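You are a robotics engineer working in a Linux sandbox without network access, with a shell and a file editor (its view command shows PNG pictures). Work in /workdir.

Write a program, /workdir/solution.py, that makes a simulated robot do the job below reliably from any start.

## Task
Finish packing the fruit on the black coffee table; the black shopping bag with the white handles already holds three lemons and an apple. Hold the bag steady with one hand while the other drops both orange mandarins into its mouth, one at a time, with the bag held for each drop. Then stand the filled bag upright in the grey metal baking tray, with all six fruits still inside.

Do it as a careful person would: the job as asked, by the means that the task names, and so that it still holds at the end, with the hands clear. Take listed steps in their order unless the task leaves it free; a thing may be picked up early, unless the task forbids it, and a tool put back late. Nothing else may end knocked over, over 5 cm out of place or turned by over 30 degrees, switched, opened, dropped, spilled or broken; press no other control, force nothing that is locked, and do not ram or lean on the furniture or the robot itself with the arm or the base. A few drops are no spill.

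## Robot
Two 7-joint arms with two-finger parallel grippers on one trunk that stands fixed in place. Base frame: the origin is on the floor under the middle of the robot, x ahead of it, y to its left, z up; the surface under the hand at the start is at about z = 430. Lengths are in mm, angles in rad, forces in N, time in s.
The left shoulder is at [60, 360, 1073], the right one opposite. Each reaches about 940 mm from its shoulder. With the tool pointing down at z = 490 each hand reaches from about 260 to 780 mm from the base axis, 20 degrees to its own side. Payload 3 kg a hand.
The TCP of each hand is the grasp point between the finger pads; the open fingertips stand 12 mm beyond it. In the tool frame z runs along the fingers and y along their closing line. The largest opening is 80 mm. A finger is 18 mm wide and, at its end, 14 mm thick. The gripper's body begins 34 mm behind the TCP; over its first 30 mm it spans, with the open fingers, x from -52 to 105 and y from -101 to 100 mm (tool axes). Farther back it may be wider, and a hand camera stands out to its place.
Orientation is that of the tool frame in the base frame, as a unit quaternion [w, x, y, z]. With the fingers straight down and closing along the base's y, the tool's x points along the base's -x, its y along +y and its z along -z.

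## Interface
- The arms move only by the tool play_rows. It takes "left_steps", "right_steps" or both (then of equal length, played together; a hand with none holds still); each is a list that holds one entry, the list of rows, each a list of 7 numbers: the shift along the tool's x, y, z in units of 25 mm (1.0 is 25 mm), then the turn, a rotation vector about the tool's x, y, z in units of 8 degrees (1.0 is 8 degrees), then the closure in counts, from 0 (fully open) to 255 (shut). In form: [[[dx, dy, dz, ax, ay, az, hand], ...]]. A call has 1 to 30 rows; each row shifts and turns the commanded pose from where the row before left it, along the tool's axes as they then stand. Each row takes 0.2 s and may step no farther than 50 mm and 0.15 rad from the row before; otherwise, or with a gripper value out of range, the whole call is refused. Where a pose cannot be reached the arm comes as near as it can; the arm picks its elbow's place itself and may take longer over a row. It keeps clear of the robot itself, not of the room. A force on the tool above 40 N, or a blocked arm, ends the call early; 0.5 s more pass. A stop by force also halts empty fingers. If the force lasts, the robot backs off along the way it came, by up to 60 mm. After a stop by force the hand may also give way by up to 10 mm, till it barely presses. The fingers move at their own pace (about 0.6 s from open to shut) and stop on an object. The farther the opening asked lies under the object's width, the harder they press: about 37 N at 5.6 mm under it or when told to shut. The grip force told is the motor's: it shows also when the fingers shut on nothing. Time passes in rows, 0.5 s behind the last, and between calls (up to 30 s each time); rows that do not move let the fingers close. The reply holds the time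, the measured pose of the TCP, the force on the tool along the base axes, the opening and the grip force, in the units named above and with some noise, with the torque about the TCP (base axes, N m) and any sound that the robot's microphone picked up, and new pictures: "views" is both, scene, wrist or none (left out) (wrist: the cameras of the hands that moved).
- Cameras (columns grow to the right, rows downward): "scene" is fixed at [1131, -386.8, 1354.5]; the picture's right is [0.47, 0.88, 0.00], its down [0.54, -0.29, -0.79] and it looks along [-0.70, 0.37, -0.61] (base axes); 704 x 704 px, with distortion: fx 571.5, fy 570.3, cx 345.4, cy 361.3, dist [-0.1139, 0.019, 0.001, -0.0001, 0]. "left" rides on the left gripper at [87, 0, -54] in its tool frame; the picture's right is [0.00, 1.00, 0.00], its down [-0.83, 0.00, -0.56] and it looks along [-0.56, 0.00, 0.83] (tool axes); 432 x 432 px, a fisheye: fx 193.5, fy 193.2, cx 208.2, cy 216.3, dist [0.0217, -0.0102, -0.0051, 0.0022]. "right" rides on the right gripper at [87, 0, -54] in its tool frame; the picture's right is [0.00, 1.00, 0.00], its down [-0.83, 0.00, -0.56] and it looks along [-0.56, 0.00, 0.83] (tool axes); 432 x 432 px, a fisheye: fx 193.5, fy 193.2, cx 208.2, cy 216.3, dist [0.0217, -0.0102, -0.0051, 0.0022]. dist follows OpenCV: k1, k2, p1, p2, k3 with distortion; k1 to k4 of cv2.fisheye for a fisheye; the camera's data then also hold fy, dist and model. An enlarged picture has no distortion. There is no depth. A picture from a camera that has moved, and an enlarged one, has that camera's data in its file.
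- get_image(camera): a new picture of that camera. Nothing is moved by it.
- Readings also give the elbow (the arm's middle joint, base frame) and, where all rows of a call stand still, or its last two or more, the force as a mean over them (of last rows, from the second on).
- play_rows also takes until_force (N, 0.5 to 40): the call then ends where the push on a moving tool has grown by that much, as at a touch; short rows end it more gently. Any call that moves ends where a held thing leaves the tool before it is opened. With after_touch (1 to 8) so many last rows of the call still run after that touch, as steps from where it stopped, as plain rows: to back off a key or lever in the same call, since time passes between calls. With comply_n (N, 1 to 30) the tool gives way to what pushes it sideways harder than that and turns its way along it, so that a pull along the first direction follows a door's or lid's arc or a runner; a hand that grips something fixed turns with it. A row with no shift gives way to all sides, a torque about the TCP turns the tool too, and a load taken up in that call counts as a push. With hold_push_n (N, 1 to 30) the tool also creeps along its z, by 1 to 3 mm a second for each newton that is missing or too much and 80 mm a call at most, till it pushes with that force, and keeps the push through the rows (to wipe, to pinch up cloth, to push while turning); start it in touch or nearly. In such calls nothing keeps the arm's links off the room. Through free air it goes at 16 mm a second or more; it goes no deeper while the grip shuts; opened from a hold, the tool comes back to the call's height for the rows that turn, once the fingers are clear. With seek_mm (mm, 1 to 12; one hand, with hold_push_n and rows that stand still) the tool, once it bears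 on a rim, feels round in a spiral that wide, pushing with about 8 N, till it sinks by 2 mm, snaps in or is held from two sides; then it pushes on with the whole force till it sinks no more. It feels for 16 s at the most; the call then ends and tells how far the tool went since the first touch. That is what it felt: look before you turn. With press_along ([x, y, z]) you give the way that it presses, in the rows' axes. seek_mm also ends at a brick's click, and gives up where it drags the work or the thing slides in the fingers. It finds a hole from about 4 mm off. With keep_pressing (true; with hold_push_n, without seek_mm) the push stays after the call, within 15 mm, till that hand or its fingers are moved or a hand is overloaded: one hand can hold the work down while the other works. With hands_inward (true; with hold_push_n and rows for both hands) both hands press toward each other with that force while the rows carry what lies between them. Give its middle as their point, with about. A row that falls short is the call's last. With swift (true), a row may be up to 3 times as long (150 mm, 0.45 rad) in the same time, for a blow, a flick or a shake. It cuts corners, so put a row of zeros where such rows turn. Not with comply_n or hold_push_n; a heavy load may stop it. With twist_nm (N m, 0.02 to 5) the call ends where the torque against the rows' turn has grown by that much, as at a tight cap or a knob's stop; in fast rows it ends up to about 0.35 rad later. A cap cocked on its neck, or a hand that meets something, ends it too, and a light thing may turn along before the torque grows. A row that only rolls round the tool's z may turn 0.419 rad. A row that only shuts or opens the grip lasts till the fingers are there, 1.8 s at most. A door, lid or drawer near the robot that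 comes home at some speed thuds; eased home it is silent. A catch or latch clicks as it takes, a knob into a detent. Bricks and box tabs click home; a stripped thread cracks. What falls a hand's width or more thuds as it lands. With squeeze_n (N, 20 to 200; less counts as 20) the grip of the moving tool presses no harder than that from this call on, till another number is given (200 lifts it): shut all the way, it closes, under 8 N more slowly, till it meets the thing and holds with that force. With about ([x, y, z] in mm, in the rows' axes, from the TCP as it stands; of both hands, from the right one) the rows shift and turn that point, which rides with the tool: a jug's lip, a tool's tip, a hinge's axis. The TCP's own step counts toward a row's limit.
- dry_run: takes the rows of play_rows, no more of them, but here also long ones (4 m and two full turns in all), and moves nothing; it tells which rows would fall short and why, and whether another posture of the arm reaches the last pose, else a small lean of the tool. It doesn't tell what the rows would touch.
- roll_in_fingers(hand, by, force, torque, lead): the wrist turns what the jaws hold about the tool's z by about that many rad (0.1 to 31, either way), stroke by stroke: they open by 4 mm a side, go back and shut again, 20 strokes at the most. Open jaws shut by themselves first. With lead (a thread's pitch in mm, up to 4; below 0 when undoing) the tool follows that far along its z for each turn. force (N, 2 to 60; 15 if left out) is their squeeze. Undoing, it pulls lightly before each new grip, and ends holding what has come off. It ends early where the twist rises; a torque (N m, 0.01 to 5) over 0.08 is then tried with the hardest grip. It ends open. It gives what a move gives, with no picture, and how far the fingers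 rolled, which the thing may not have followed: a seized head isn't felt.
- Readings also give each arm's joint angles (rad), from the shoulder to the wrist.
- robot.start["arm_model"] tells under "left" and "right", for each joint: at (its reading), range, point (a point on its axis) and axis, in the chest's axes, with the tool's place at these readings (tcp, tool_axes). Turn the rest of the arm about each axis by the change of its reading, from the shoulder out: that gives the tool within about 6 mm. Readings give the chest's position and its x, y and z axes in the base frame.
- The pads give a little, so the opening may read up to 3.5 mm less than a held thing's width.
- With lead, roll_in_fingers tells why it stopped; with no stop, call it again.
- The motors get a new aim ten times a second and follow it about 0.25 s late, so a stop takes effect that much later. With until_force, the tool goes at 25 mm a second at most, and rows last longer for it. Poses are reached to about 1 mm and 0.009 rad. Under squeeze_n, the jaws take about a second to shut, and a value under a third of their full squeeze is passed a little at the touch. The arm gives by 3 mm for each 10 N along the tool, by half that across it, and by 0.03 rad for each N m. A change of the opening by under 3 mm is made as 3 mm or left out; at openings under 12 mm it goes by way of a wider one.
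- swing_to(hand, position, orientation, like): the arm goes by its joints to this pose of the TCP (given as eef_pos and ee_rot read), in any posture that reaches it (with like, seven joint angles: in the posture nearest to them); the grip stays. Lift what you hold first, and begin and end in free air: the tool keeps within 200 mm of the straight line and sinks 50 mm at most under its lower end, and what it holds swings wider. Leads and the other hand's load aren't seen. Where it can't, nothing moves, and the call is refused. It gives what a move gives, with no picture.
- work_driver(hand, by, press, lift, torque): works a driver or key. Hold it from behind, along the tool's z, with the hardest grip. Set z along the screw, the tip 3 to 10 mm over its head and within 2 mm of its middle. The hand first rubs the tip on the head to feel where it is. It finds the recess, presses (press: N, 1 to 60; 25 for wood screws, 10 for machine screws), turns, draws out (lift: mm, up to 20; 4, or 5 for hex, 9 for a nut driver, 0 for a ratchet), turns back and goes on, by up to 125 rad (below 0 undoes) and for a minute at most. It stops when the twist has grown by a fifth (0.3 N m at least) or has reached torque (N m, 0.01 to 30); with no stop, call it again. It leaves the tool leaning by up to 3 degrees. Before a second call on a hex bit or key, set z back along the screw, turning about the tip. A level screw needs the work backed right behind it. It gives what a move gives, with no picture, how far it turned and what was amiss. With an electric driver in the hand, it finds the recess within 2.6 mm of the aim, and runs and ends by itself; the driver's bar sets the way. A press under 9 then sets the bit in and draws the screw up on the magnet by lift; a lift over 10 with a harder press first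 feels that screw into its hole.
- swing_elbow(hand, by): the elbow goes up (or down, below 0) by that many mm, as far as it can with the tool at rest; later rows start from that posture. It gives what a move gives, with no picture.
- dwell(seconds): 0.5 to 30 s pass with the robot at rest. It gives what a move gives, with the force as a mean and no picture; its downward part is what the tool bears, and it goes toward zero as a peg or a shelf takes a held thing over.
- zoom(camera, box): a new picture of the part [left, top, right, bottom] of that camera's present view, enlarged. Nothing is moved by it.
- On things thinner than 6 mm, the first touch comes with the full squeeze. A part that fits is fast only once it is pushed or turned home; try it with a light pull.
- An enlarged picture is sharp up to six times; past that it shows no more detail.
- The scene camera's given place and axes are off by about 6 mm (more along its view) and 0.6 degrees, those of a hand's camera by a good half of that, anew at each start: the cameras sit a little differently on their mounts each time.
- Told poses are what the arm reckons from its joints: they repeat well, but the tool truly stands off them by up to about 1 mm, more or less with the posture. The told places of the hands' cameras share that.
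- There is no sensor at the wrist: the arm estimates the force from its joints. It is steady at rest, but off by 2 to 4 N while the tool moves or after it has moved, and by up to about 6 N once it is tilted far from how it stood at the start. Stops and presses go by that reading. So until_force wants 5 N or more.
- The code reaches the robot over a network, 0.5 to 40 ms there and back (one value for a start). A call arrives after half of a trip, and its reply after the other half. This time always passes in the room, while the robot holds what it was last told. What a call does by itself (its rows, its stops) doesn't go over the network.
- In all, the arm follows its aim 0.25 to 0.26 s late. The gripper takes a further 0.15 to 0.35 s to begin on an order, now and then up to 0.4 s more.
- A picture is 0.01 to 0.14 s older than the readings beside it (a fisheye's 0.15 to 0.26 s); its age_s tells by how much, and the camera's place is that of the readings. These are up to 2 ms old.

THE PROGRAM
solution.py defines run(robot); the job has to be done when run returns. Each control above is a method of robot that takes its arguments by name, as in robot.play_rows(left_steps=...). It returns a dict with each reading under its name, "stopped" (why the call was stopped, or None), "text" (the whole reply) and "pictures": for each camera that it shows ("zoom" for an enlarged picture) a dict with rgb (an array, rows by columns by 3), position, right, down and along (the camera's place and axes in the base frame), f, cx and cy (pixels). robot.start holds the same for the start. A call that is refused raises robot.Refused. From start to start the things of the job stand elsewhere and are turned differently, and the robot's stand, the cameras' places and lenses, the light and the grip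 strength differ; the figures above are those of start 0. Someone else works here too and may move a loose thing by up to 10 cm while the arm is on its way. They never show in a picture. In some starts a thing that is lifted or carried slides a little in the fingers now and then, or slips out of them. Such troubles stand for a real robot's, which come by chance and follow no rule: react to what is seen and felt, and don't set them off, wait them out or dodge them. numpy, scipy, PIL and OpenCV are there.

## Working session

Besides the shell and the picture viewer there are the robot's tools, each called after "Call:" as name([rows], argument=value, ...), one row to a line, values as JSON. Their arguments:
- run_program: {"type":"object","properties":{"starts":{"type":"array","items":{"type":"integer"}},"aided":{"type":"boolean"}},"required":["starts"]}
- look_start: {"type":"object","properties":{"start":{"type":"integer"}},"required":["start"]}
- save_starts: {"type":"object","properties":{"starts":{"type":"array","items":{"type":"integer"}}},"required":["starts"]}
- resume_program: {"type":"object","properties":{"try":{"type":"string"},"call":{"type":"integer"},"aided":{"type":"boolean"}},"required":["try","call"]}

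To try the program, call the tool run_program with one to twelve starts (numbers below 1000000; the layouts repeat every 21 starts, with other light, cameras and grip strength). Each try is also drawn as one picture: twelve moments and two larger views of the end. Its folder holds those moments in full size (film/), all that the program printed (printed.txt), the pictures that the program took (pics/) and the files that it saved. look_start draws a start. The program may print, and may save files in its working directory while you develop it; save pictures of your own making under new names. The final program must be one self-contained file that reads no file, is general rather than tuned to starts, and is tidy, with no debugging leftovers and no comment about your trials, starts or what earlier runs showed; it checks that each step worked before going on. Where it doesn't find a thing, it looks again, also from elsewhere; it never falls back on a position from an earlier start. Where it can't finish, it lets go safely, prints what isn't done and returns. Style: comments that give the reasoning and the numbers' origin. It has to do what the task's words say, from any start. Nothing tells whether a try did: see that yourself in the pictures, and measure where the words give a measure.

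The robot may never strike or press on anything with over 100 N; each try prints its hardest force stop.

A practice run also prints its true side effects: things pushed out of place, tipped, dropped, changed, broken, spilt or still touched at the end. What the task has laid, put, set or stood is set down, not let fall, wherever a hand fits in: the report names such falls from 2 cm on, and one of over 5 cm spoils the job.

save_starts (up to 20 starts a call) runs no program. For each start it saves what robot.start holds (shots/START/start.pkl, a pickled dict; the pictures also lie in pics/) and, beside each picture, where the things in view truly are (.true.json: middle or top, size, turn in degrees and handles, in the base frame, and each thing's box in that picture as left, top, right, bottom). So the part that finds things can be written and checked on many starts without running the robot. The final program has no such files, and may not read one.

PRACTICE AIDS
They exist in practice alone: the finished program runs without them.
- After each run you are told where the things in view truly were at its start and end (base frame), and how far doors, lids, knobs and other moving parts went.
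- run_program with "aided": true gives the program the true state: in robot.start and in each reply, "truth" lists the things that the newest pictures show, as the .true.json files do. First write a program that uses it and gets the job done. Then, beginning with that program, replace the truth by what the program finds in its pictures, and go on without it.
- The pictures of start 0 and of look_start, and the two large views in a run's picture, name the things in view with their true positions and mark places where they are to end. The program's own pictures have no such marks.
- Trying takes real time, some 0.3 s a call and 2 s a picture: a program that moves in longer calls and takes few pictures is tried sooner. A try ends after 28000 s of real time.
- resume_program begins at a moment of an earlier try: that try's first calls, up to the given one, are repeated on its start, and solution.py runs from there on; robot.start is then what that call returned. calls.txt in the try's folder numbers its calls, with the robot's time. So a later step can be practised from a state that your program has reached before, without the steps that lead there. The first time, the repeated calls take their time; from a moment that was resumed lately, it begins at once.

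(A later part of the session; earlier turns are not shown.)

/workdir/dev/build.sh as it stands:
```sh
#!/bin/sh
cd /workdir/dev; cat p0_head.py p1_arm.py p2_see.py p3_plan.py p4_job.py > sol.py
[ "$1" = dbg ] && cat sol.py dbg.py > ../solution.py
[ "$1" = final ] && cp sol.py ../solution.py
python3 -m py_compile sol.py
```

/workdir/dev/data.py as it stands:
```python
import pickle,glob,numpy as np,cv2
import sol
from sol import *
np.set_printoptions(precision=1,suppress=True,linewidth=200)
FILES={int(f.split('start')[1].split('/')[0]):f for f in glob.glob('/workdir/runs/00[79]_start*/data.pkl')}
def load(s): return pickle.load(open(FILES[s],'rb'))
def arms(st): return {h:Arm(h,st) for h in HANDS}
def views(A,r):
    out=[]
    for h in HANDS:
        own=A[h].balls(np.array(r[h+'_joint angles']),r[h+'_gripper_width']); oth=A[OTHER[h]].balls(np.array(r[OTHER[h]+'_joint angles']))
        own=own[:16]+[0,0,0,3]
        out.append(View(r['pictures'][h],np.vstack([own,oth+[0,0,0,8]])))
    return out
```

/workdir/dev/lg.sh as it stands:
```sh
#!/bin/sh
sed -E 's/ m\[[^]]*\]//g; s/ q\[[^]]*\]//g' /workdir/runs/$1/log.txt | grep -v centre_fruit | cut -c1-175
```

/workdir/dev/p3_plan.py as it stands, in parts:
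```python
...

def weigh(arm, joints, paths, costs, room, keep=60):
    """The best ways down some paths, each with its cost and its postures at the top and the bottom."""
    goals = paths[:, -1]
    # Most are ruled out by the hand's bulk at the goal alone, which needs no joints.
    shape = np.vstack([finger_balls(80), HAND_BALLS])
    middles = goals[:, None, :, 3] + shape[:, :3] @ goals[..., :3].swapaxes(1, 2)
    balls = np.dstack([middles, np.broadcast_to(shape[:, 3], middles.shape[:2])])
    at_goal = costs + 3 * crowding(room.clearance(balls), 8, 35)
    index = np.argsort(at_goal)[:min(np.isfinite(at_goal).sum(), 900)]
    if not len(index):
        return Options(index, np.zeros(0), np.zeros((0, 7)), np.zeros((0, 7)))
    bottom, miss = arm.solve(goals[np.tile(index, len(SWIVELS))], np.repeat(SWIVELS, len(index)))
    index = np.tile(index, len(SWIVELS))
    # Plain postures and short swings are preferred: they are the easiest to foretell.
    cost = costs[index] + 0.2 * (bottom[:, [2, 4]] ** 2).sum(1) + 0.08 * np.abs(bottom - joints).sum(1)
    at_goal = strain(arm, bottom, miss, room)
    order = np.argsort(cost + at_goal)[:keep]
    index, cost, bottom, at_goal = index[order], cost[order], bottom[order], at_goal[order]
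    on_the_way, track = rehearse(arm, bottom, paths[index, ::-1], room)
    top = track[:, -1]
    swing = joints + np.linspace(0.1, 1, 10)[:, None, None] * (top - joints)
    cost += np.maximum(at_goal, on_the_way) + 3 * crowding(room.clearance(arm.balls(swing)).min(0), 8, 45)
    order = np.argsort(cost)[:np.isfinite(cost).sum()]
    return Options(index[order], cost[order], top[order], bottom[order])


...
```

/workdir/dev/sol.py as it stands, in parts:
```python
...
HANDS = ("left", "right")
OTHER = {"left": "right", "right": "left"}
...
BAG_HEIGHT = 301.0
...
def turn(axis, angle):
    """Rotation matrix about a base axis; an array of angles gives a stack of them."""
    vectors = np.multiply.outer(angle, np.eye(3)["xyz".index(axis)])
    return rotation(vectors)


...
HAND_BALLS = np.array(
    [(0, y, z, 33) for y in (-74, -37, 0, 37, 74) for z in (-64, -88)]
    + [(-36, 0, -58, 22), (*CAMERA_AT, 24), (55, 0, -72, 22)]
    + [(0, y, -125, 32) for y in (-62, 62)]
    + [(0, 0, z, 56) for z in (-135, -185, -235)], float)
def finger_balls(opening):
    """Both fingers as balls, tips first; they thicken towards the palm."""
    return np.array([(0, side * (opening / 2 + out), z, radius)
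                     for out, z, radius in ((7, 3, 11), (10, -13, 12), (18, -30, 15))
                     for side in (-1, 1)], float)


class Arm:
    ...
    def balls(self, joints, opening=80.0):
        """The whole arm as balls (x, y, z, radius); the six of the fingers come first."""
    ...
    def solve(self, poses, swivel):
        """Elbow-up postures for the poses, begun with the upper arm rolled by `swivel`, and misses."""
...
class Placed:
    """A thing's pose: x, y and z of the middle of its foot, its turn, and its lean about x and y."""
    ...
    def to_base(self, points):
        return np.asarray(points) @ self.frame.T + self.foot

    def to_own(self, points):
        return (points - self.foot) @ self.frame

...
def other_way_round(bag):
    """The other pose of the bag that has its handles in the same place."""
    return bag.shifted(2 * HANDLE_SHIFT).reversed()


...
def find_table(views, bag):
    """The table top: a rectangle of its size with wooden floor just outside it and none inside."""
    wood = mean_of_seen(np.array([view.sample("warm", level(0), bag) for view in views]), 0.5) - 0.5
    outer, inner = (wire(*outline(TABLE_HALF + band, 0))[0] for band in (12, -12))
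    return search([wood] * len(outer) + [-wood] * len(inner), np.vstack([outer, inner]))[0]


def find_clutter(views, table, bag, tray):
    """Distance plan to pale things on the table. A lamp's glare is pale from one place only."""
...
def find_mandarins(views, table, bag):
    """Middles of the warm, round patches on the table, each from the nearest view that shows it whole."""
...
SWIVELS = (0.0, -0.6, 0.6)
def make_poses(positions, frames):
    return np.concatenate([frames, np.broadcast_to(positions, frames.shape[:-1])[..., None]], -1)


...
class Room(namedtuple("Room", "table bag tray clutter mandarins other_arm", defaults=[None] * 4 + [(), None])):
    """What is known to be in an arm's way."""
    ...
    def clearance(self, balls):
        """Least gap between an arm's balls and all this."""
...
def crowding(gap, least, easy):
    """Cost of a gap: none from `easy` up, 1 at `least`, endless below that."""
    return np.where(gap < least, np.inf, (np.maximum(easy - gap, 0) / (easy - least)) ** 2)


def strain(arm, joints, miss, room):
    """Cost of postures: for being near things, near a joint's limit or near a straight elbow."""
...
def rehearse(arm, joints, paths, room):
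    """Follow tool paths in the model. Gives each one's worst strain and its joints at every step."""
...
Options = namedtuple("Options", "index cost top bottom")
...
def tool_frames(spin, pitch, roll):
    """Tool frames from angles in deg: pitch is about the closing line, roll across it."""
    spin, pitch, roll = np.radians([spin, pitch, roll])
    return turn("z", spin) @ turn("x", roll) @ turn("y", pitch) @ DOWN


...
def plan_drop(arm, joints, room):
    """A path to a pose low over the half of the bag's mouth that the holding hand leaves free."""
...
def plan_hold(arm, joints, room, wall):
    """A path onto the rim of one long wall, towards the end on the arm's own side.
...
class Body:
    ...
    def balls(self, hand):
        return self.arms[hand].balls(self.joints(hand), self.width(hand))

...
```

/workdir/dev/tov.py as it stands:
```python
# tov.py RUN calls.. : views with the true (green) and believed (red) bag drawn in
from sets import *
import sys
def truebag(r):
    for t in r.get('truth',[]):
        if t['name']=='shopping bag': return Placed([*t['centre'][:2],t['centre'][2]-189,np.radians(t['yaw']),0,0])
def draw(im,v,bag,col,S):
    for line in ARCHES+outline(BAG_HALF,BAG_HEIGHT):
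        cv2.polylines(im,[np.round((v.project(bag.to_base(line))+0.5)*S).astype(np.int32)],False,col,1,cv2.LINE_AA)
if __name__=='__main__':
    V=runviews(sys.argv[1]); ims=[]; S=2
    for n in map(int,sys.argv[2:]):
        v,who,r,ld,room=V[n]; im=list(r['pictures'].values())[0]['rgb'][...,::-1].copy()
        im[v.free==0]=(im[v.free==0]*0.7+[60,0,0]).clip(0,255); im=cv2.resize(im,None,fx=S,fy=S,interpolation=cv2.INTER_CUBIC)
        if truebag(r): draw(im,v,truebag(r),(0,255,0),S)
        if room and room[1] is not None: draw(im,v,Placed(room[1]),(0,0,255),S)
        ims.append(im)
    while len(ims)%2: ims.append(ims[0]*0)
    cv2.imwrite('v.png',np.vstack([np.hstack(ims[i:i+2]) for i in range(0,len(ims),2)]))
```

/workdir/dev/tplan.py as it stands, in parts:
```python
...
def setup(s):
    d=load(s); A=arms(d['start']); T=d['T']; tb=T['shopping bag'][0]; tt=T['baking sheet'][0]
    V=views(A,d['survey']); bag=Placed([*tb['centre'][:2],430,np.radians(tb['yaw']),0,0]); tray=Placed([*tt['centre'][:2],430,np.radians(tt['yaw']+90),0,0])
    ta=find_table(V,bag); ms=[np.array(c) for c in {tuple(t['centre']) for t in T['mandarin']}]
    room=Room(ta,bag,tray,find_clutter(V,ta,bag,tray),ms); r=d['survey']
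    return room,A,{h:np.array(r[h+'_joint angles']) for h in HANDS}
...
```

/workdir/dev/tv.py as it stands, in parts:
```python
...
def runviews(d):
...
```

```bash
cd /workdir/dev && ./lg.sh 018_start42 | head -70; cat tplan4.py; ls ../runs | tr '\n' ' '
```

```text
1 t2 swing enter<park<looks<survey<advance  | l [566, 290, 1008] w80.0 F[0, 0, 2] dq0.03 dp0.6 
2 t3 swing enter<park<looks<survey<advance  | r [565, -291, 1008] w80.0 F[0, 0, 0] dq0.05 dp0.7 
3 t3 get_i view<looks<survey<advance  left s[371, 180, 619, 0, 0] b[581, -319, 439, 81, 0] 
4 t3 get_i view<looks<survey<advance  right s[371, 180, 619, 0, 0] b[581, -319, 439, 81, 0] 
     find_bag ([370.4, 179.1, 429.4, -0.2, 0.4], 1.0, 24)
     upright [371.2, 176.6, 428.5, -0.1, 0.0]
     find_tray ([579.1, -323.5, 431.7, -8.6, 0.0], 1.0, 40)
     find_mandarins [[462.0, -14.0], [284.0, -82.0]]
     plan_hold None
     plan_hold (4.8, [98.0, 40.0, 289.0])
     plan_drop None
SETBACK one hand cannot hold the bag while the other reaches its mouth
5 t3 get_i view<looks<survey<advance  left s[371, 180, 619, 0, 0] b[581, -319, 439, 81, 0] 
6 t3 get_i view<looks<survey<advance  right s[371, 180, 619, 0, 0] b[581, -319, 439, 81, 0] 
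     find_bag ([370.6, 180.6, 429.6, -0.2, 0.6], 1.0, 24)
     upright [371.2, 176.9, 428.9, -0.1, 0.0]
     find_tray ([579.2, -323.5, 431.7, -8.6, 0.0], 1.0, 40)
     find_mandarins [[462.0, -14.0], [284.0, -82.0]]
     plan_hold None
     plan_hold (4.8, [98.0, 40.0, 289.0])
     plan_drop None
SETBACK one hand cannot hold the bag while the other reaches its mouth
7 t3 get_i view<looks<survey<advance  left s[371, 180, 619, 0, 0] b[581, -319, 439, 81, 0] 
8 t3 get_i view<looks<survey<advance  right s[371, 180, 619, 0, 0] b[581, -319, 439, 81, 0] 
     find_bag ([370.6, 178.7, 429.4, -0.1, 0.4], 1.0, 24)
     upright [371.4, 176.9, 429.0, -0.2, 0.0]
     find_tray ([579.3, -323.4, 431.7, -8.6, 0.0], 0.97, 40)
     find_mandarins [[462.0, -14.0], [284.0, -82.0]]
     plan_hold None
     plan_hold (4.8, [98.0, 40.0, 289.0])
     plan_drop None
SETBACK one hand cannot hold the bag while the other reaches its mouth
9 t3 get_i view<looks<survey<advance  left s[371, 180, 619, 0, 0] b[581, -319, 439, 81, 0] 
10 t3 get_i view<looks<survey<advance  right s[371, 180, 619, 0, 0] b[581, -319, 439, 81, 0] 
     find_bag ([370.6, 177.8, 429.2, -0.2, 0.2], 1.0, 24)
     upright [371.7, 176.9, 428.8, -0.3, 0.0]
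     find_tray ([579.1, -323.5, 431.6, -8.6, 0.0], 0.97, 40)
     find_mandarins [[462.0, -14.0], [284.0, -82.0]]
     plan_hold None
     plan_hold (4.8, [98.0, 40.0, 289.0])
     plan_drop None
SETBACK one hand cannot hold the bag while the other reaches its mouth
11 t3 get_i view<looks<survey<advance  left s[371, 180, 619, 0, 0] b[581, -319, 439, 81, 0] 
12 t3 get_i view<looks<survey<advance  right s[371, 180, 619, 0, 0] b[581, -319, 439, 81, 0] 
     find_bag ([371.0, 179.5, 429.5, -0.2, 0.5], 1.0, 24)
     upright [371.5, 176.9, 429.1, -0.2, 0.0]
     find_tray ([579.1, -323.6, 431.7, -8.5, 0.0], 1.0, 40)
     find_mandarins [[462.0, -14.0], [284.0, -82.0]]
     plan_hold None
     plan_hold (4.8, [98.0, 40.0, 289.0])
     plan_drop None
SETBACK one hand cannot hold the bag while the other reaches its mouth
13 t3 get_i view<looks<survey<advance  left s[371, 180, 619, 0, 0] b[581, -319, 439, 81, 0] 
14 t3 get_i view<looks<survey<advance  right s[371, 180, 619, 0, 0] b[581, -319, 439, 81, 0] 
     find_bag ([370.2, 181.4, 430.4, -0.1, 0.8], 1.0, 24)
     upright [371.6, 177.0, 428.9, -0.2, 0.0]
     find_tray ([579.2, -323.6, 431.8, -8.5, 0.0], 1.0, 40)
     find_mandarins [[462.0, -14.0], [284.0, -82.0]]
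     plan_hold None
     plan_hold (4.8, [98.0, 40.0, 289.0])
     plan_drop None
SETBACK one hand cannot hold the bag while the other reaches its mouth
15 t3 get_i view<looks<survey<advance  left s[371, 180, 619, 0, 0] b[581, -319, 439, 81, 0] 
16 t3 get_i view<looks<survey<advance  right s[371, 180, 619, 0, 0] b[581, -319, 439, 81, 0] 
     find_bag ([370.5, 179.4, 429.6, -0.2, 0.5], 1.0, 24)
     upright [371.5, 177.0, 429.0, -0.2, 0.0]
     find_tray ([579.1, -323.9, 431.7, -8.6, 0.0], 1.0, 40)
     find_mandarins [[462.0, -14.0], [284.0, -82.0]]
     plan_hold None
     plan_hold (4.8, [98.0, 40.0, 289.0])
from tplan import *
rng=np.random.default_rng(0)
for s in map(int,sys.argv[1:]):
    room0,A,Q=setup(s); ho='left' if room0.bag.foot[1]>0 else 'right'; dr=OTHER[ho]; o='%2d'%s
    for k in range(3):
        room=room0._replace(bag=Placed(room0.bag.pose+np.r_[rng.normal(0,4,2),0,rng.normal(0,0.025),0,0]))
        best=(np.inf,)
        for wall in (-1,1):
            hp=plan_hold(A[ho],Q[ho],room._replace(other_arm=A[dr].balls(Q[dr])),wall)
            if hp is None: continue
            p=plan_drop(A[dr],Q[dr],room._replace(other_arm=A[ho].balls(hp.bottom)))
            if p and hp.cost+p.cost<best[0]: best=(hp.cost+p.cost,hp,p)
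        if len(best)==1: o+=' | NONE'; continue
        _,hp,p=best; g=hp.path[-1]
        o+=' | h%.1f %s l%.0f d%.1f %s'%(hp.cost,room.bag.to_own(g[:,3])[:2].round().astype(int).tolist(),abs((room.bag.frame.T@g[:,2]*58)[1]),p.cost,room.bag.to_own(p.path[-1][:,3]).round().astype(int).tolist())
    print(o,flush=True)
003_start0 004_start0 005_start0 006_start0 007_start0 007_start1 007_start10 007_start11 007_start2 007_start3 007_start4 007_start5 007_start6 007_start7 007_start8 007_start9 008_start10 008_start4 009_start12 009_start13 009_start14 009_start15 009_start16 009_start17 009_start18 009_start19 009_start20 009_start21 009_start22 009_start29 010_start0 011_start0 012_start0 013_start1 013_start10 013_start2 013_start3 013_start4 013_start5 013_start6 013_start7 013_start8 013_start9 014_start2 014_start7 015_start2 016_start19 016_start28 016_start29 016_start34 016_start38 016_start39 017_start19 018_start25 018_start26 018_start27 018_start31 018_start34 018_start36 018_start37 018_start42 
```

```bash
cd /workdir/dev && cat tv.py sets.py t30.py; ls; cat ../runs/018_start42/printed.txt | head -30
```

```text
from data import *
import sys
def runviews(d):
    st=load(0)['start']
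    V=pickle.load(open(f'/workdir/runs/{d}/views.pkl','rb'))
    A=arms(st); out={}
    for n,who,r,ld,room in V:
        h=list(r['pictures'])[0]
        own=A[h].balls(np.array(r[h+'_joint angles']),r[h+'_gripper_width'])[:16]+[0,0,0,3]
        if ld and ld[h]=='mandarin': own=np.vstack([own,[*r[h+'_eef_pos'],FRUIT_RADIUS+8]])
        oth=A[OTHER[h]].balls(np.array(r[OTHER[h]+'_joint angles']),r[OTHER[h]+'_gripper_width'])+[0,0,0,8]
        out[n]=(View(r['pictures'][h],np.vstack([own,oth])),who,r,ld,room)
    return out
if __name__=='__main__':
    V=runviews(sys.argv[1]); ims=[]
    for n in map(int,sys.argv[2:]):
        v,who,r,ld,room=V[n]; im=list(r['pictures'].values())[0]['rgb'][...,::-1].copy()
        im[v.free==0]=(im[v.free==0]*0.6+[80,0,0]).clip(0,255); ims.append(im)
    while len(ims)%3 and len(ims)>3: ims.append(ims[0]*0)
    cv2.imwrite('v.png',np.vstack([np.hstack(ims[i:i+3]) for i in range(0,len(ims),3)]))
from tv import *
def T(r,name):
    t=[t for t in r['truth'] if t['name']==name]; return t[0] if t else None
def bagp(t): return Placed([*t['centre'][:2],t['centre'][2]-189,np.radians(t['yaw']),0,0])
def trayp(t): return Placed([*t['centre'][:2],430,np.radians(t['yaw']+90),0,0])
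def sets(pattern='01[23]_start*',old=True):
    """(name, kind, views, bag truth, tray truth)"""
    if old:
      for s in sorted(FILES):
        d=load(s); A=arms(d['start']); b=bagp(d['T']['shopping bag'][0]); t=trayp(d['T']['baking sheet'][0])
        yield f'o{s}','survey',views(A,d['survey']),b,t
    for f in sorted(glob.glob(f'/workdir/runs/{pattern}/views.pkl')):
        name=f.split('/')[3]; V=runviews(name); groups=[]; b=t=None
        for n,(v,who,r,ld,room) in V.items():
            tb,tt=T(r,'shopping bag'),T(r,'baking sheet')
            b=tb or b; t=tt or t
            if b is None or t is None: continue
            h=list(r['pictures'])[0]; z=r[h+'_eef_pos'][2]
            kind=('survey' if who.startswith('view<survey') else 'extra' if 'survey' in who else 'tray' if 'measure_tray' in who else ('hover' if z>830 else 'grip') if 'see_bag' in who else 'carry' if who.startswith('view<carry') else 'end' if who.startswith('view<stand') else 'other')
            if groups and groups[-1][1]==kind and n-groups[-1][5]<=(5 if kind=='tray' else 1): groups[-1][2].append(v); groups[-1][5]=n
            else: groups.append([f'{name[1:3]}s{name[9:]}:{n}',kind,[v],b,t,n])
        for g in groups:
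            if g[3]['tilt']<3: yield g[0],g[1],g[2],bagp(g[3]),trayp(g[4])
from sets import *
from tov import truebag
import sys
for f in sorted(glob.glob(f'/workdir/runs/{sys.argv[1]}/views.pkl')):
    name=f.split('/')[3]; V=runviews(name); o=[]
    for n,(v,who,r,ld,room) in V.items():
        if 'see_bag' in who and 'left' in r['pictures'] and n+1 in V:
            vs=[v,V[n+1][0]]; rm=Room(*[None if p is None else Placed(p) for p in room])
            fit=find_bag(vs,rm); p=fit.placed
            if np.cos(p.yaw-rm.bag.yaw)<0: p=other_way_round(p)
            sh=(p.to_base(TOP)-rm.bag.to_base(TOP))[:2]
            z=min(r['left_eef_pos'][2],r['right_eef_pos'][2])
            kind=('rim' if 'hold' in who else 'rel' if 'release' in who else 'han')+('H' if z>800 else 'G')
            o.append('%s %.0f %.2f/%d'%(kind,np.linalg.norm(sh),fit.share,fit.visible))
    print(name,' | '.join(o))
__pycache__
base.py
build.sh
cam.py
data.py
dbg.py
e1.py
e2.py
fits_bag.pkl
fits_tray.pkl
fits_tray0.1.pkl
fits_tray0.3.pkl
lay.py
lg.sh
m0.png
m1.png
m2.png
m3.png
mont.py
moved.py
o1.txt
o2.txt
old
p0_head.py
p1_arm.py
p2_see.py
p3_plan.py
p4_job.py
sets.py
sol.py
summ.py
t1.py
t10.py
t11.py
t12.py
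t13.py
t14.py
t15.py
t16.py
t17.py
t18.py
t19.py
t2.py
t20.py
t21.py
t22.py
t23.py
t24.py
t25.py
t26.py
t27.py
t28.py
t29.py
t3.py
t30.py
t4.py
t5.py
t6.py
t7.py
t8.py
t9.py
tcrop.py
tov.py
tov2.py
tplan.py
tplan2.py
tplan3.py
tplan4.py
tsee.py
tv.py
v.png
Setback: one hand cannot hold the bag while the other reaches its mouth
Setback: one hand cannot hold the bag while the other reaches its mouth
Setback: one hand cannot hold the bag while the other reaches its mouth
Setback: one hand cannot hold the bag while the other reaches its mouth
Setback: one hand cannot hold the bag while the other reaches its mouth
Setback: one hand cannot hold the bag while the other reaches its mouth
Setback: one hand cannot hold the bag while the other reaches its mouth
Setback: one hand cannot hold the bag while the other reaches its mouth
Setback: one hand cannot hold the bag while the other reaches its mouth
Setback: one hand cannot hold the bag while the other reaches its mouth
Setback: one hand cannot hold the bag while the other reaches its mouth
Setback: one hand cannot hold the bag while the other reaches its mouth
Not done: the bag has not been seen to stand upright in the tray.
Not done: 2 of the mandarins still lie on the table.
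```

```bash
cd /workdir/dev && cat tplan.py data.py; cat ../runs/018_start42/calls.txt | head -5; ls ../runs/018_start42
```

```text
from data import *
import time,sys
def desc(p):
    g=p[-1]; return 'z%s x%s'%((g[:,2]*57).round()[:2],(g[:2,0]).round(1))
def qs(q): return np.array2string(q,precision=1)
def setup(s):
    d=load(s); A=arms(d['start']); T=d['T']; tb=T['shopping bag'][0]; tt=T['baking sheet'][0]
    V=views(A,d['survey']); bag=Placed([*tb['centre'][:2],430,np.radians(tb['yaw']),0,0]); tray=Placed([*tt['centre'][:2],430,np.radians(tt['yaw']+90),0,0])
    ta=find_table(V,bag); ms=[np.array(c) for c in {tuple(t['centre']) for t in T['mandarin']}]
    room=Room(ta,bag,tray,find_clutter(V,ta,bag,tray),ms); r=d['survey']
    return room,A,{h:np.array(r[h+'_joint angles']) for h in HANDS}
if __name__=='__main__':
  for s in map(int,sys.argv[1:]):
    room,A,Q=setup(s); ho='left' if room.bag.foot[1]>0 else 'right'; dr=OTHER[ho]; print('---',s); t0=time.time()
    def show(name,h,p):
        if p is None: print(' ',name,'NONE'); return
        print(' ',name,'%.1f'%p.cost,p.path[-1][:,3].round(),desc(p.path),qs(p.bottom),'gap %.0f'%room._replace(mandarins=[]).clearance(A[h].balls(p.bottom)))
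    hp=plan_hold(A[ho],Q[ho],room._replace(other_arm=A[dr].balls(Q[dr]))); rh=room._replace(other_arm=A[ho].balls(hp.bottom))
    for i,m in enumerate(room.mandarins):
        p=plan_pick(A[dr],Q[dr],rh,m)
        if p is None or p.cost>2.5: show('pick',dr,p); show('  other',ho,plan_pick(A[ho],Q[ho],room._replace(other_arm=A[dr].balls(Q[dr])),m))
        p=plan_drop(A[dr],p.top if p else Q[dr],rh,2*i-1)
        if p is None or p.cost>2.5: show('drop',dr,p)
    t=time.time(); c=plan_carry(A,Q,room._replace(mandarins=[]),Placed([*room.tray.foot[:2],434,room.tray.yaw,0,0]))
    if c: print('  carry %.1f'%c.cost,np.array(plan_carry.info),desc(c.plans['left'].path),'|',desc(c.plans['right'].path),'%.1fs %.1fs'%(t-t0,time.time()-t))
    else: print('  carry NONE')
import pickle,glob,numpy as np,cv2
import sol
from sol import *
np.set_printoptions(precision=1,suppress=True,linewidth=200)
FILES={int(f.split('start')[1].split('/')[0]):f for f in glob.glob('/workdir/runs/00[79]_start*/data.pkl')}
def load(s): return pickle.load(open(FILES[s],'rb'))
def arms(st): return {h:Arm(h,st) for h in HANDS}
def views(A,r):
    out=[]
    for h in HANDS:
        own=A[h].balls(np.array(r[h+'_joint angles']),r[h+'_gripper_width']); oth=A[OTHER[h]].balls(np.array(r[OTHER[h]+'_joint angles']))
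        own=own[:16]+[0,0,0,3]
        out.append(View(r['pictures'][h],np.vstack([own,oth+[0,0,0,8]])))
    return out
1 1.6 s swing_to
2 3.4 s swing_to
3 3.4 s get_image
4 3.5 s get_image
5 5.9 s get_image
calls.txt
film
film.png
log.txt
pics
printed.txt
solution.py
views.pkl
```

```bash
cd /workdir/dev && cat > t31.py <<'E'
from tv import *
import time
V=runviews('018_start42'); st=load(0)['start']; A=arms(st)
v3,_,r,_,_=V[3]; v4,_,r,_,_=V[4]
vs=[v3,v4]; Q={h:np.array(r[h+'_joint angles']) for h in HANDS}
bag=Placed([371.2,176.6,430,np.radians(-0.1),0,0]); tray=Placed([579,-323.5,430,np.radians(-8.6),0,0])
ta=find_table(vs,bag); room=Room(ta,bag,tray,find_clutter(vs,ta,bag,tray),find_mandarins(vs,ta,bag))
if __name__=='__main__':
  for b in (bag,other_way_round(bag)):
    rm=room._replace(bag=b)
    for wall in (-1,1):
        hp=plan_hold(A['left'],Q['left'],rm._replace(other_arm=A['right'].balls(Q['right'])),wall)
        print(wall,hp and (hp.cost,hp.bottom.round(2),hp.path[-1]))
        if hp:
            t=time.time(); p=plan_drop(A['right'],Q['right'],rm._replace(other_arm=A['left'].balls(hp.bottom))); print(' drop',p and (p.cost,p.bottom,p.path[-1]),time.time()-t)
E
python3 t31.py; python3 - <<'E'
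import sys; sys.path.insert(0,'/workdir/dev')
from data import *
for s in range(21):
    T=load(s)['T']; b=T['shopping bag'][0]; t=T['baking sheet'][0]
    print(s,np.round(b['centre'][:2]),round(b['yaw']),'tray',np.round(t['centre'][:2]),round(t['yaw']),'m',sorted({tuple(int(x) for x in m['centre'][:2]) for m in T['mandarin']}))
st=load(0)['start']; print(np.array(st['arm_model']['right']['range']))
E
```

```text
-1 None
1 (np.float64(4.756553678517822), array([-0.3,  0.7,  0.5,  2.5,  0.2, -0. ,  1.5]), array([[ -0. ,  -1. ,  -0. , 469.3],
       [ -1. ,   0. ,  -0.3, 216.4],
       [  0.3,  -0. ,  -1. , 719. ]]))
 drop None 0.40420985221862793
-1 (np.float64(4.274020096614596), array([-0.3,  0.7,  0.5,  2.5,  0.2,  0. ,  1.5]), array([[ -0. ,  -1. ,  -0. , 487.3],
       [ -1. ,   0. ,  -0.3, 226.4],
       [  0.3,   0. ,  -1. , 719. ]]))
 drop (np.float64(5.620607928540406), array([ 1.1,  0.7, -0. ,  2.2, -0. , -0.4,  0.1]), array([[ -0.5,  -0.8,   0.3, 347.2],
       [ -0.7,   0.5,   0.5, 176.6],
       [ -0.5,   0.1,  -0.8, 776. ]])) 0.3104846477508545
1 (np.float64(16.618277787277673), array([ 1. ,  0.5, -0.4,  2.8, -0.7,  0. , -0.3]), array([[  0. ,   1. ,   0. , 291.2],
       [  1. ,  -0. ,   0.2, 196.7],
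       [  0.2,  -0. ,  -1. , 719. ]]))
 drop (np.float64(2.891332099137273), array([ 0.7,  0.8,  0.3,  1.5,  0.2,  1.2, -2.4]), array([[  0.9,  -0. ,  -0.5, 431.2],
       [ -0. ,  -1. ,   0. , 176.5],
       [ -0.5,   0. ,  -0.9, 831. ]])) 0.3520956039428711
0 [371. 180.] 0 tray [ 581. -319.] 81 m [(289, -79), (464, -14)]
1 [499. 180.] 0 tray [ 603. -350.] 97 m [(413, -24), (529, -72)]
2 [440. 283.] 0 tray [ 629. -242.] -97 m [(401, 90), (590, 87)]
3 [491. 180.] 0 tray [ 541. -260.] 90 m [(348, -38), (585, -31)]
4 [472. 130.] 0 tray [ 445. -297.] -1 m [(496, -81), (631, -81)]
5 [440. 318.] 0 tray [ 583. -251.] -23 m [(383, 22), (528, 67)]
6 [440. 294.] 0 tray [ 574. -137.] 174 m [(359, 94), (580, 54)]
7 [440. 314.] 0 tray [ 578. -284.] -82 m [(385, 116), (598, 227)]
8 [ 691. -280.] 180 tray [587. 251.] -84 m [(522, -185), (605, -89)]
9 [486. 230.] 0 tray [ 536. -210.] 90 m [(527, 30), (616, 21)]
10 [440. 330.] 0 tray [ 527. -328.] -96 m [(377, 121), (600, 19)]
11 [504. 180.] 0 tray [ 554. -260.] 90 m [(436, -23), (644, -60)]
12 [440. 224.] 0 tray [ 568. -295.] 6 m [(343, 23), (557, -32)]
13 [333. 230.] 0 tray [ 457. -258.] 9 m [(370, 36), (544, -25)]
14 [440. 289.] 0 tray [ 586. -207.] 75 m [(433, 78), (612, 47)]
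15 [440. 299.] 0 tray [ 607. -213.] 2 m [(346, 92), (586, 106)]
16 [482. 130.] 0 tray [ 532. -310.] 90 m [(507, -72), (671, -60)]
17 [395. 180.] 0 tray [ 529. -365.] 15 m [(353, -29), (588, 19)]
18 [356. 230.] 0 tray [ 505. -318.] 12 m [(301, 41), (484, 36)]
19 [399. 180.] 0 tray [ 565. -360.] 54 m [(359, -29), (546, 15)]
20 [440. 243.] 0 tray [ 490. -197.] 90 m [(357, 57), (541, 54)]
[[-2.9  2.9]
 [-1.7  1.7]
 [-2.9  2.9]
 [ 0.1  3. ]
 [-2.9  2.9]
 [-0.6  3.1]
 [-3.6  2.1]]
```

```bash
cd /workdir/dev && cat > t32.py <<'E'
from t31 import *
def broad(room,A,holdq,dr,n=20000,seed=0):
    rng=np.random.default_rng(seed)
    ho=OTHER[dr]; rm=room._replace(other_arm=A[ho].balls(holdq))
    ax,ay=-np.sign(rm.bag.to_own(rm.other_arm[:2,:3].mean(0))[:2])
    x=rng.uniform(-20,45,n); y=rng.uniform(-10,60,n); h=rng.uniform(40,130,n); lx=rng.uniform(-45,60,n); ly=rng.uniform(-15,75,n); sp=rng.uniform(0,360,n)
    frames=rm.bag.frame@tool_frames(0*x,ax*lx,-ay*ly)@turn('z',np.radians(sp))
    drops=make_poses(rm.bag.to_base(np.c_[ax*x,ay*y,BAG_HEIGHT+h]),frames)
    shape=np.vstack([finger_balls(80),HAND_BALLS]); middles=drops[:,None,:,3]+shape[:,:3]@drops[...,:3].swapaxes(1,2)
    balls=np.dstack([middles,np.broadcast_to(shape[:,3],middles.shape[:2])])
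    c=rm.clearance(balls); ok=np.where((c>8)&(np.abs(frames[:,2,1])<0.5))[0]
    out=[]
    for sw in (0,-0.6,0.6,-1.2,1.2):
        q,miss=A[dr].solve(drops[ok],sw); s=strain(A[dr],q,miss,rm); g=rm.clearance(A[dr].balls(q))
        for i in np.argsort(s)[:3]:
            if np.isfinite(s[i]): k=ok[i]; out.append((s[i],sw,g[i],[int(v[k]) for v in (x,y,h,lx,ly,sp)],q[i].round(1).tolist(),int(np.isfinite(s).sum())))
    return len(ok),sorted(out)
if __name__=='__main__':
    hp=plan_hold(A['left'],Q['left'],room._replace(other_arm=A['right'].balls(Q['right'])),1)
    n,out=broad(room,A,hp.bottom,'right'); print(n)
    for o in out: print('%.1f sw%.1f gap%.0f'%o[:3],*o[3:])
E
python3 t32.py
```

```text
232
0.4 sw-0.6 gap26 [30, 40, 93, 59, 9, 355] [2.5, 1.3, -1.1, 2.3, 0.2, 0.1, 1.7] 129
0.4 sw-1.2 gap26 [30, 40, 93, 59, 9, 355] [2.5, 1.3, -1.1, 2.3, 0.4, 0.1, 1.5] 132
0.5 sw-1.2 gap24 [36, 59, 113, 43, 18, 334] [2.3, 0.9, -1.0, 2.5, 0.3, -0.2, 1.0] 132
0.5 sw0.0 gap24 [36, 59, 113, 43, 18, 334] [2.3, 0.9, -1.1, 2.5, -0.2, -0.2, 1.4] 124
0.5 sw-0.6 gap24 [36, 59, 113, 43, 18, 334] [2.3, 0.9, -1.0, 2.5, 0.1, -0.2, 1.2] 129
0.5 sw1.2 gap24 [42, 43, 80, 38, 17, 292] [0.5, 0.6, 0.6, 2.2, -1.9, 0.7, 1.6] 46
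0.5 sw0.0 gap24 [42, 43, 80, 38, 17, 292] [2.2, 0.9, -1.0, 2.4, -0.1, -0.2, 0.6] 124
0.5 sw-0.6 gap24 [42, 43, 80, 38, 17, 292] [2.2, 0.9, -0.9, 2.4, 0.1, -0.2, 0.4] 129
0.5 sw-1.2 gap24 [42, 43, 80, 38, 17, 292] [2.1, 0.9, -0.9, 2.4, 0.2, -0.2, 0.3] 132
0.5 sw0.6 gap24 [42, 43, 80, 38, 17, 292] [2.1, 0.9, -1.1, 2.2, -1.3, -0.2, 1.7] 73
0.6 sw0.0 gap23 [40, 48, 95, 46, 14, 313] [2.3, 1.0, -1.1, 2.4, -0.2, -0.1, 1.1] 124
0.6 sw0.6 gap25 [41, 7, 106, 56, 43, 293] [2.5, 1.5, -1.3, 2.3, -0.4, -0.3, 1.7] 73
1.0 sw0.6 gap20 [32, -1, 70, 47, 24, 295] [2.2, 1.2, -1.2, 2.2, -1.0, -0.2, 1.7] 73
1.1 sw1.2 gap29 [35, 39, 116, 57, 40, 301] [-0.6, -1.5, 1.8, 2.4, -0.5, -0.3, 1.9] 46
1.1 sw1.2 gap19 [37, 47, 76, 31, 3, 299] [0.5, 0.6, 0.7, 2.2, -1.6, 0.8, 1.3] 46
```

```bash
cd /workdir/dev && cat > t33.py <<'E'
from t31 import *
import sol
def weigh_dbg(arm, joints, paths, costs, room, keep=60):
    goals = paths[:, -1]
    shape = np.vstack([finger_balls(80), HAND_BALLS])
    middles = goals[:, None, :, 3] + shape[:, :3] @ goals[..., :3].swapaxes(1, 2)
    balls = np.dstack([middles, np.broadcast_to(shape[:, 3], middles.shape[:2])])
    at_goal = costs + 3 * crowding(room.clearance(balls), 8, 35)
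    index = np.argsort(at_goal)[:min(np.isfinite(at_goal).sum(), 900)]
    print('cands',len(goals),'hand ok',len(index))
    bottom, miss = arm.solve(goals[np.tile(index, len(SWIVELS))], np.repeat(SWIVELS, len(index)))
    index = np.tile(index, len(SWIVELS))
    cost = costs[index] + 0.2 * (bottom[:, [2, 4]] ** 2).sum(1) + 0.08 * np.abs(bottom - joints).sum(1)
    at_goal = strain(arm, bottom, miss, room)
    print('reach',(miss<2).sum(),'strain ok',np.isfinite(at_goal).sum(), 'clear',((miss<2)&(room.clearance(arm.balls(bottom))>8)).sum())
    order = np.argsort(cost + at_goal)[:keep]
    index, cost, bottom, at_goal = index[order], cost[order], bottom[order], at_goal[order]
    on_the_way, track = rehearse(arm, bottom, paths[index, ::-1], room)
    top = track[:, -1]
    swing = joints + np.linspace(0.1, 1, 10)[:, None, None] * (top - joints)
    sw=room.clearance(arm.balls(swing)).min(0)
    print('way ok',np.isfinite(on_the_way).sum(),'swing ok',(np.isfinite(on_the_way)&(sw>8)).sum())
    for i in range(0,60,5): print(' %.1f %.1f way %.1f sw %.0f'%(cost[i],at_goal[i],on_the_way[i],sw[i]),bottom[i].round(1),top[i].round(1),room.bag.to_own(goals[index[i],:,3]).round(),(goals[index[i],:2,2]*57).round())
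    return Options(index[:0],cost[:0],top[:0],bottom[:0])
hp=plan_hold(A['left'],Q['left'],room._replace(other_arm=A['right'].balls(Q['right'])),1)
sol.weigh=weigh_dbg
plan_drop(A['right'],Q['right'],room._replace(other_arm=A['left'].balls(hp.bottom)))
print(Q)
E
python3 t33.py
```

```text
cands 3888 hand ok 289
reach 710 strain ok 583 clear 708
way ok 60 swing ok 0
 1.6 0.8 way 1.2 sw -33 [ 1.9  0.8 -0.7  2.2  0.1 -0.1  0.7] [ 2.5  0.5 -1.2  2.4  0.1  0.2  0.7] [-42.  -0. 346.] [29. 13.]
 2.6 0.5 way 0.1 sw -3 [ 1.9  0.8 -0.7  2.3 -0.1 -0.2  0.6] [ 2.5  0.4 -1.3  2.5 -0.2  0.1  0.5] [-42. -25. 346.] [29. 13.]
 2.9 0.5 way 0.1 sw -15 [ 1.9  0.8 -0.8  2.2 -0.8 -0.1  1.2] [ 2.2  0.2 -1.1  2.5 -0.9  0.3  1.1] [-42. -25. 346.] [29. 13.]
 3.4 0.3 way 1.7 sw -13 [ 2.3  1.  -1.   2.3  0.1 -0.1  1. ] [ 2.8  0.8 -1.4  2.5  0.1  0.2  0.9] [-42. -25. 371.] [40. 10.]
 2.1 1.6 way 2.7 sw -28 [ 2.2  1.1 -1.   2.2 -0.1 -0.1  1.6] [ 2.7  0.8 -1.3  2.4 -0.2  0.2  1.5] [-42.  -0. 346.] [40. 10.]
 2.5 1.3 way 1.3 sw -14 [ 2.2  1.1 -1.   2.3  0.1 -0.3  1.2] [ 2.7  0.9 -1.3  2.6  0.1 -0.1  1.1] [-42.  -0. 371.] [40. 20.]
 2.8 1.2 way 1.3 sw -36 [ 1.8  0.7 -0.7  2.2 -0.4  0.2  1. ] [ 2.1  0.3 -0.9  2.3 -0.5  0.6  1. ] [-42. -25. 346.] [28. -0.]
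 1.8 2.3 way 2.8 sw -65 [ 1.8  0.8 -0.6  2.1 -0.4  0.3  1.3] [ 2.1  0.4 -0.8  2.2 -0.5  0.6  1.3] [-42.  -0. 346.] [28. -0.]
 2.8 1.4 way 1.1 sw -8 [ 2.3  1.2 -1.1  2.3 -0.5 -0.3  1.8] [ 2.7  0.9 -1.4  2.6 -0.6 -0.1  1.7] [-42.  -0. 371.] [40. 20.]
 2.6 1.6 way 2.4 sw -32 [ 2.2  1.1 -0.9  2.2  0.1  0.2  1.6] [ 2.7  0.8 -1.3  2.3 -0.   0.5  1.5] [-42. -25. 346.] [40. -0.]
 3.1 1.2 way 1.4 sw -3 [ 1.9  0.7 -0.8  2.3 -0.2 -0.1  0.6] [ 2.5  0.4 -1.3  2.5 -0.2  0.1  0.6] [-42. -25. 371.] [29. 13.]
 2.9 1.5 way 0.8 sw -57 [ 2.1  0.9 -0.9  2.1 -0.5  0.3  1.6] [ 2.4  0.6 -1.1  2.2 -0.5  0.6  1.5] [-42.  -0. 371.] [40. -0.]
{'left': array([0.1, 0.3, 0.1, 1.8, 0. , 1.6, 0.1]), 'right': array([0. , 0.3, 0.1, 1.8, 0. , 1.6, 0.1])}
```

```bash
cd /workdir/dev && cp -r p*.py old/ && python3 - <<'E'
s=open('p3_plan.py').read()
s=s.replace("def weigh(arm, joints, paths, costs, room, keep=60):","def weigh(arm, joints, paths, costs, room):")
s=s.replace("order = np.argsort(cost + at_goal)[:keep]","order = np.argsort(cost + at_goal)[:600]")
open('p3_plan.py','w').write(s)
E
./build.sh && python3 t31.py && cat > tplan4.py <<'E'
from tplan import *
rng=np.random.default_rng(0)
for s in map(int,sys.argv[1:]):
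    room0,A,Q=setup(s); ho='left' if room0.bag.foot[1]>0 else 'right'; dr=OTHER[ho]; o='%2d'%s; t=time.time()
    for k in range(3):
        room=room0._replace(bag=Placed(room0.bag.pose+np.r_[rng.normal(0,6,2),0,rng.normal(0,0.04),0,0]))
        best=(np.inf,)
        for wall in (-1,1):
            hp=plan_hold(A[ho],Q[ho],room._replace(other_arm=A[dr].balls(Q[dr])),wall)
            if hp is None: continue
            p=plan_drop(A[dr],Q[dr],room._replace(other_arm=A[ho].balls(hp.bottom)))
            if p and hp.cost+p.cost<best[0]: best=(hp.cost+p.cost,hp,p)
        if len(best)==1: o+=' | NONE'; continue
        _,hp,p=best; g=hp.path[-1]
        o+=' | h%.1f %s d%.1f %s q%.1f,%.1f'%(hp.cost,room.bag.to_own(g[:,3])[:2].round().astype(int).tolist(),p.cost,room.bag.to_own(p.path[-1][:,3]).round().astype(int).tolist(),p.bottom[0],p.bottom[4])
    print(o,'%.0fs'%(time.time()-t),flush=True)
E
(python3 tplan4.py 0 1 2 3 4 5 6 7 8 9 10 > o1.txt &  python3 tplan4.py 11 12 13 14 15 16 17 18 19 20 > o2.txt; wait); cat o1.txt o2.txt
```

```text
-1 None
1 (np.float64(4.756553678517822), array([-0.3,  0.7,  0.5,  2.5,  0.2, -0. ,  1.5]), array([[ -0. ,  -1. ,  -0. , 469.3],
       [ -1. ,   0. ,  -0.3, 216.4],
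       [  0.3,  -0. ,  -1. , 719. ]]))
 drop (np.float64(6.600060718343293), array([ 1. ,  0.6,  0.1,  2.4,  0.1, -0.4, -0. ]), array([[ -0.5,  -0.8,   0.3, 329.2],
       [ -0.7,   0.5,   0.5, 151.7],
       [ -0.5,   0.1,  -0.8, 801. ]])) 1.210556983947754
-1 (np.float64(4.274020096614596), array([-0.3,  0.7,  0.5,  2.5,  0.2,  0. ,  1.5]), array([[ -0. ,  -1. ,  -0. , 487.3],
       [ -1. ,   0. ,  -0.3, 226.4],
       [  0.3,   0. ,  -1. , 719. ]]))
 drop (np.float64(5.62054842546972), array([ 1.1,  0.7, -0. ,  2.2, -0. , -0.4,  0.1]), array([[ -0.5,  -0.8,   0.3, 347.2],
       [ -0.7,   0.5,   0.5, 176.6],
       [ -0.5,   0.1,  -0.8, 776. ]])) 1.0720548629760742
1 (np.float64(16.618277787277673), array([ 1. ,  0.5, -0.4,  2.8, -0.7,  0. , -0.3]), array([[  0. ,   1. ,   0. , 291.2],
       [  1. ,  -0. ,   0.2, 196.7],
       [  0.2,  -0. ,  -1. , 719. ]]))
 drop (np.float64(2.891332099137273), array([ 0.7,  0.8,  0.3,  1.5,  0.2,  1.2, -2.4]), array([[  0.9,  -0. ,  -0.5, 431.2],
       [ -0. ,  -1. ,   0. , 176.5],
       [ -0.5,   0. ,  -0.9, 831. ]])) 0.9776859283447266
 0 | h4.8 [98, 40] d4.9 [-42, -50, 371] q1.4,0.2 | h4.7 [98, 40] d5.4 [-42, -25, 346] q1.9,0.1 | h4.7 [98, 40] d5.6 [-42, -25, 371] q1.2,-0.2 4s
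 1 | h5.0 [-98, 50] d1.6 [42, 0, 371] q0.6,0.2 | h4.8 [-98, 50] d1.9 [42, 0, 371] q0.3,0.4 | h4.7 [-98, 50] d1.9 [42, 0, 371] q0.4,0.4 9s
 2 | h4.6 [98, 40] d2.5 [-42, 0, 371] q1.6,0.2 | h4.6 [98, 40] d2.4 [-42, 0, 371] q1.5,0.2 | h4.6 [98, 40] d2.6 [-42, 0, 371] q1.6,0.2 6s
 3 | h5.1 [-98, 50] d1.6 [42, 0, 371] q0.6,0.2 | h5.1 [-98, 50] d1.6 [42, 0, 371] q0.6,0.2 | h4.8 [-98, 50] d1.9 [42, 0, 371] q0.4,0.3 9s
 4 | h4.7 [98, 40] d3.8 [-42, -25, 346] q1.5,-0.1 | h5.9 [-98, 50] d1.7 [42, 0, 371] q0.5,0.2 | h5.6 [-98, 50] d1.7 [42, 0, 371] q0.5,0.2 8s
 5 | h4.6 [98, 40] d2.4 [-42, 0, 371] q1.5,0.2 | h4.6 [98, 40] d2.5 [-42, 0, 371] q1.6,0.2 | h4.6 [98, 40] d2.5 [-42, 0, 371] q1.6,0.2 6s
 6 | h4.7 [98, 40] d2.5 [-42, 0, 371] q1.6,0.2 | h4.6 [98, 40] d2.6 [-42, 0, 371] q1.6,0.2 | h4.7 [98, 40] d2.3 [-42, 0, 371] q1.5,0.2 6s
 7 | h4.6 [98, 40] d2.6 [-42, 0, 371] q1.6,0.2 | h4.6 [98, 40] d2.4 [-42, 0, 371] q1.5,0.2 | h4.6 [98, 40] d2.5 [-42, 0, 371] q1.6,0.2 5s
 8 | h4.1 [-98, 50] d3.3 [42, 0, 401] q1.2,0.1 | h4.1 [-98, 50] d3.1 [42, 0, 371] q0.9,-0.0 | h4.1 [-98, 50] d3.3 [42, 0, 371] q0.9,-0.0 7s
 9 | h4.9 [-98, 50] d1.9 [42, 0, 371] q0.4,0.3 | h4.6 [98, 40] d3.0 [-42, 0, 371] q1.4,0.2 | h5.2 [-98, 50] d1.7 [42, 0, 371] q0.6,0.2 8s
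10 | h4.6 [98, 40] d2.6 [-42, 0, 371] q1.6,0.1 | h4.7 [98, 40] d2.4 [-42, 0, 371] q1.6,0.2 | h4.6 [98, 40] d2.7 [-42, 0, 371] q1.6,0.1 7s
11 | h4.7 [-98, 50] d1.9 [42, 0, 371] q0.4,0.3 | h4.6 [-98, 50] d1.9 [42, 0, 371] q0.4,0.3 | h4.5 [-98, 50] d1.9 [42, 0, 371] q0.4,0.3 9s
12 | h4.7 [98, 40] d3.8 [-42, -25, 371] q1.0,0.0 | h4.7 [98, 40] d3.6 [-42, -25, 371] q1.1,-0.0 | h4.7 [98, 40] d3.8 [-42, -25, 371] q1.0,0.0 7s
13 | h4.8 [98, 40] d4.5 [-42, -25, 371] q1.9,0.2 | h4.8 [98, 40] d4.7 [-42, -25, 371] q1.9,0.0 | h4.8 [98, 40] d4.7 [-42, -25, 371] q2.0,-0.0 3s
14 | h4.7 [98, 40] d2.6 [-42, 0, 371] q1.6,0.2 | h4.7 [98, 40] d2.6 [-42, 0, 371] q1.6,0.2 | h4.7 [98, 40] d2.5 [-42, 0, 371] q1.6,0.2 4s
15 | h4.6 [98, 40] d2.5 [-42, 0, 371] q1.6,0.2 | h4.6 [98, 40] d2.3 [-42, 0, 371] q1.5,0.2 | h4.6 [98, 40] d2.5 [-42, 0, 371] q1.6,0.2 7s
16 | h4.6 [98, 40] d3.5 [-42, -25, 346] q1.4,-0.1 | h5.1 [-98, 50] d1.6 [42, 0, 371] q0.5,0.2 | h4.6 [98, 40] d3.7 [-42, -25, 346] q1.5,-0.1 6s
17 | h4.7 [98, 40] d4.6 [-42, -25, 346] q1.8,0.1 | h4.7 [98, 40] d4.9 [-42, -25, 346] q1.8,0.1 | h4.7 [98, 40] d4.2 [-42, -25, 346] q1.8,0.1 7s
18 | h4.7 [98, 40] d4.4 [-42, -25, 371] q1.9,0.2 | h4.7 [98, 40] d4.2 [-42, -25, 346] q1.9,0.1 | h4.8 [98, 40] d4.6 [-42, -25, 346] q1.9,0.1 4s
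19 | h4.7 [98, 40] d4.0 [-42, -25, 346] q1.7,0.1 | h4.7 [98, 40] d4.4 [-42, -25, 346] q1.8,0.1 | h4.7 [98, 40] d4.4 [-42, -25, 346] q1.8,0.1 8s
20 | h4.7 [98, 40] d3.2 [-42, -25, 371] q1.1,-0.0 | h4.7 [98, 40] d3.1 [-42, 0, 371] q1.6,-0.0 | h4.7 [98, 40] d3.3 [-42, 0, 371] q1.5,-0.0 7s
```

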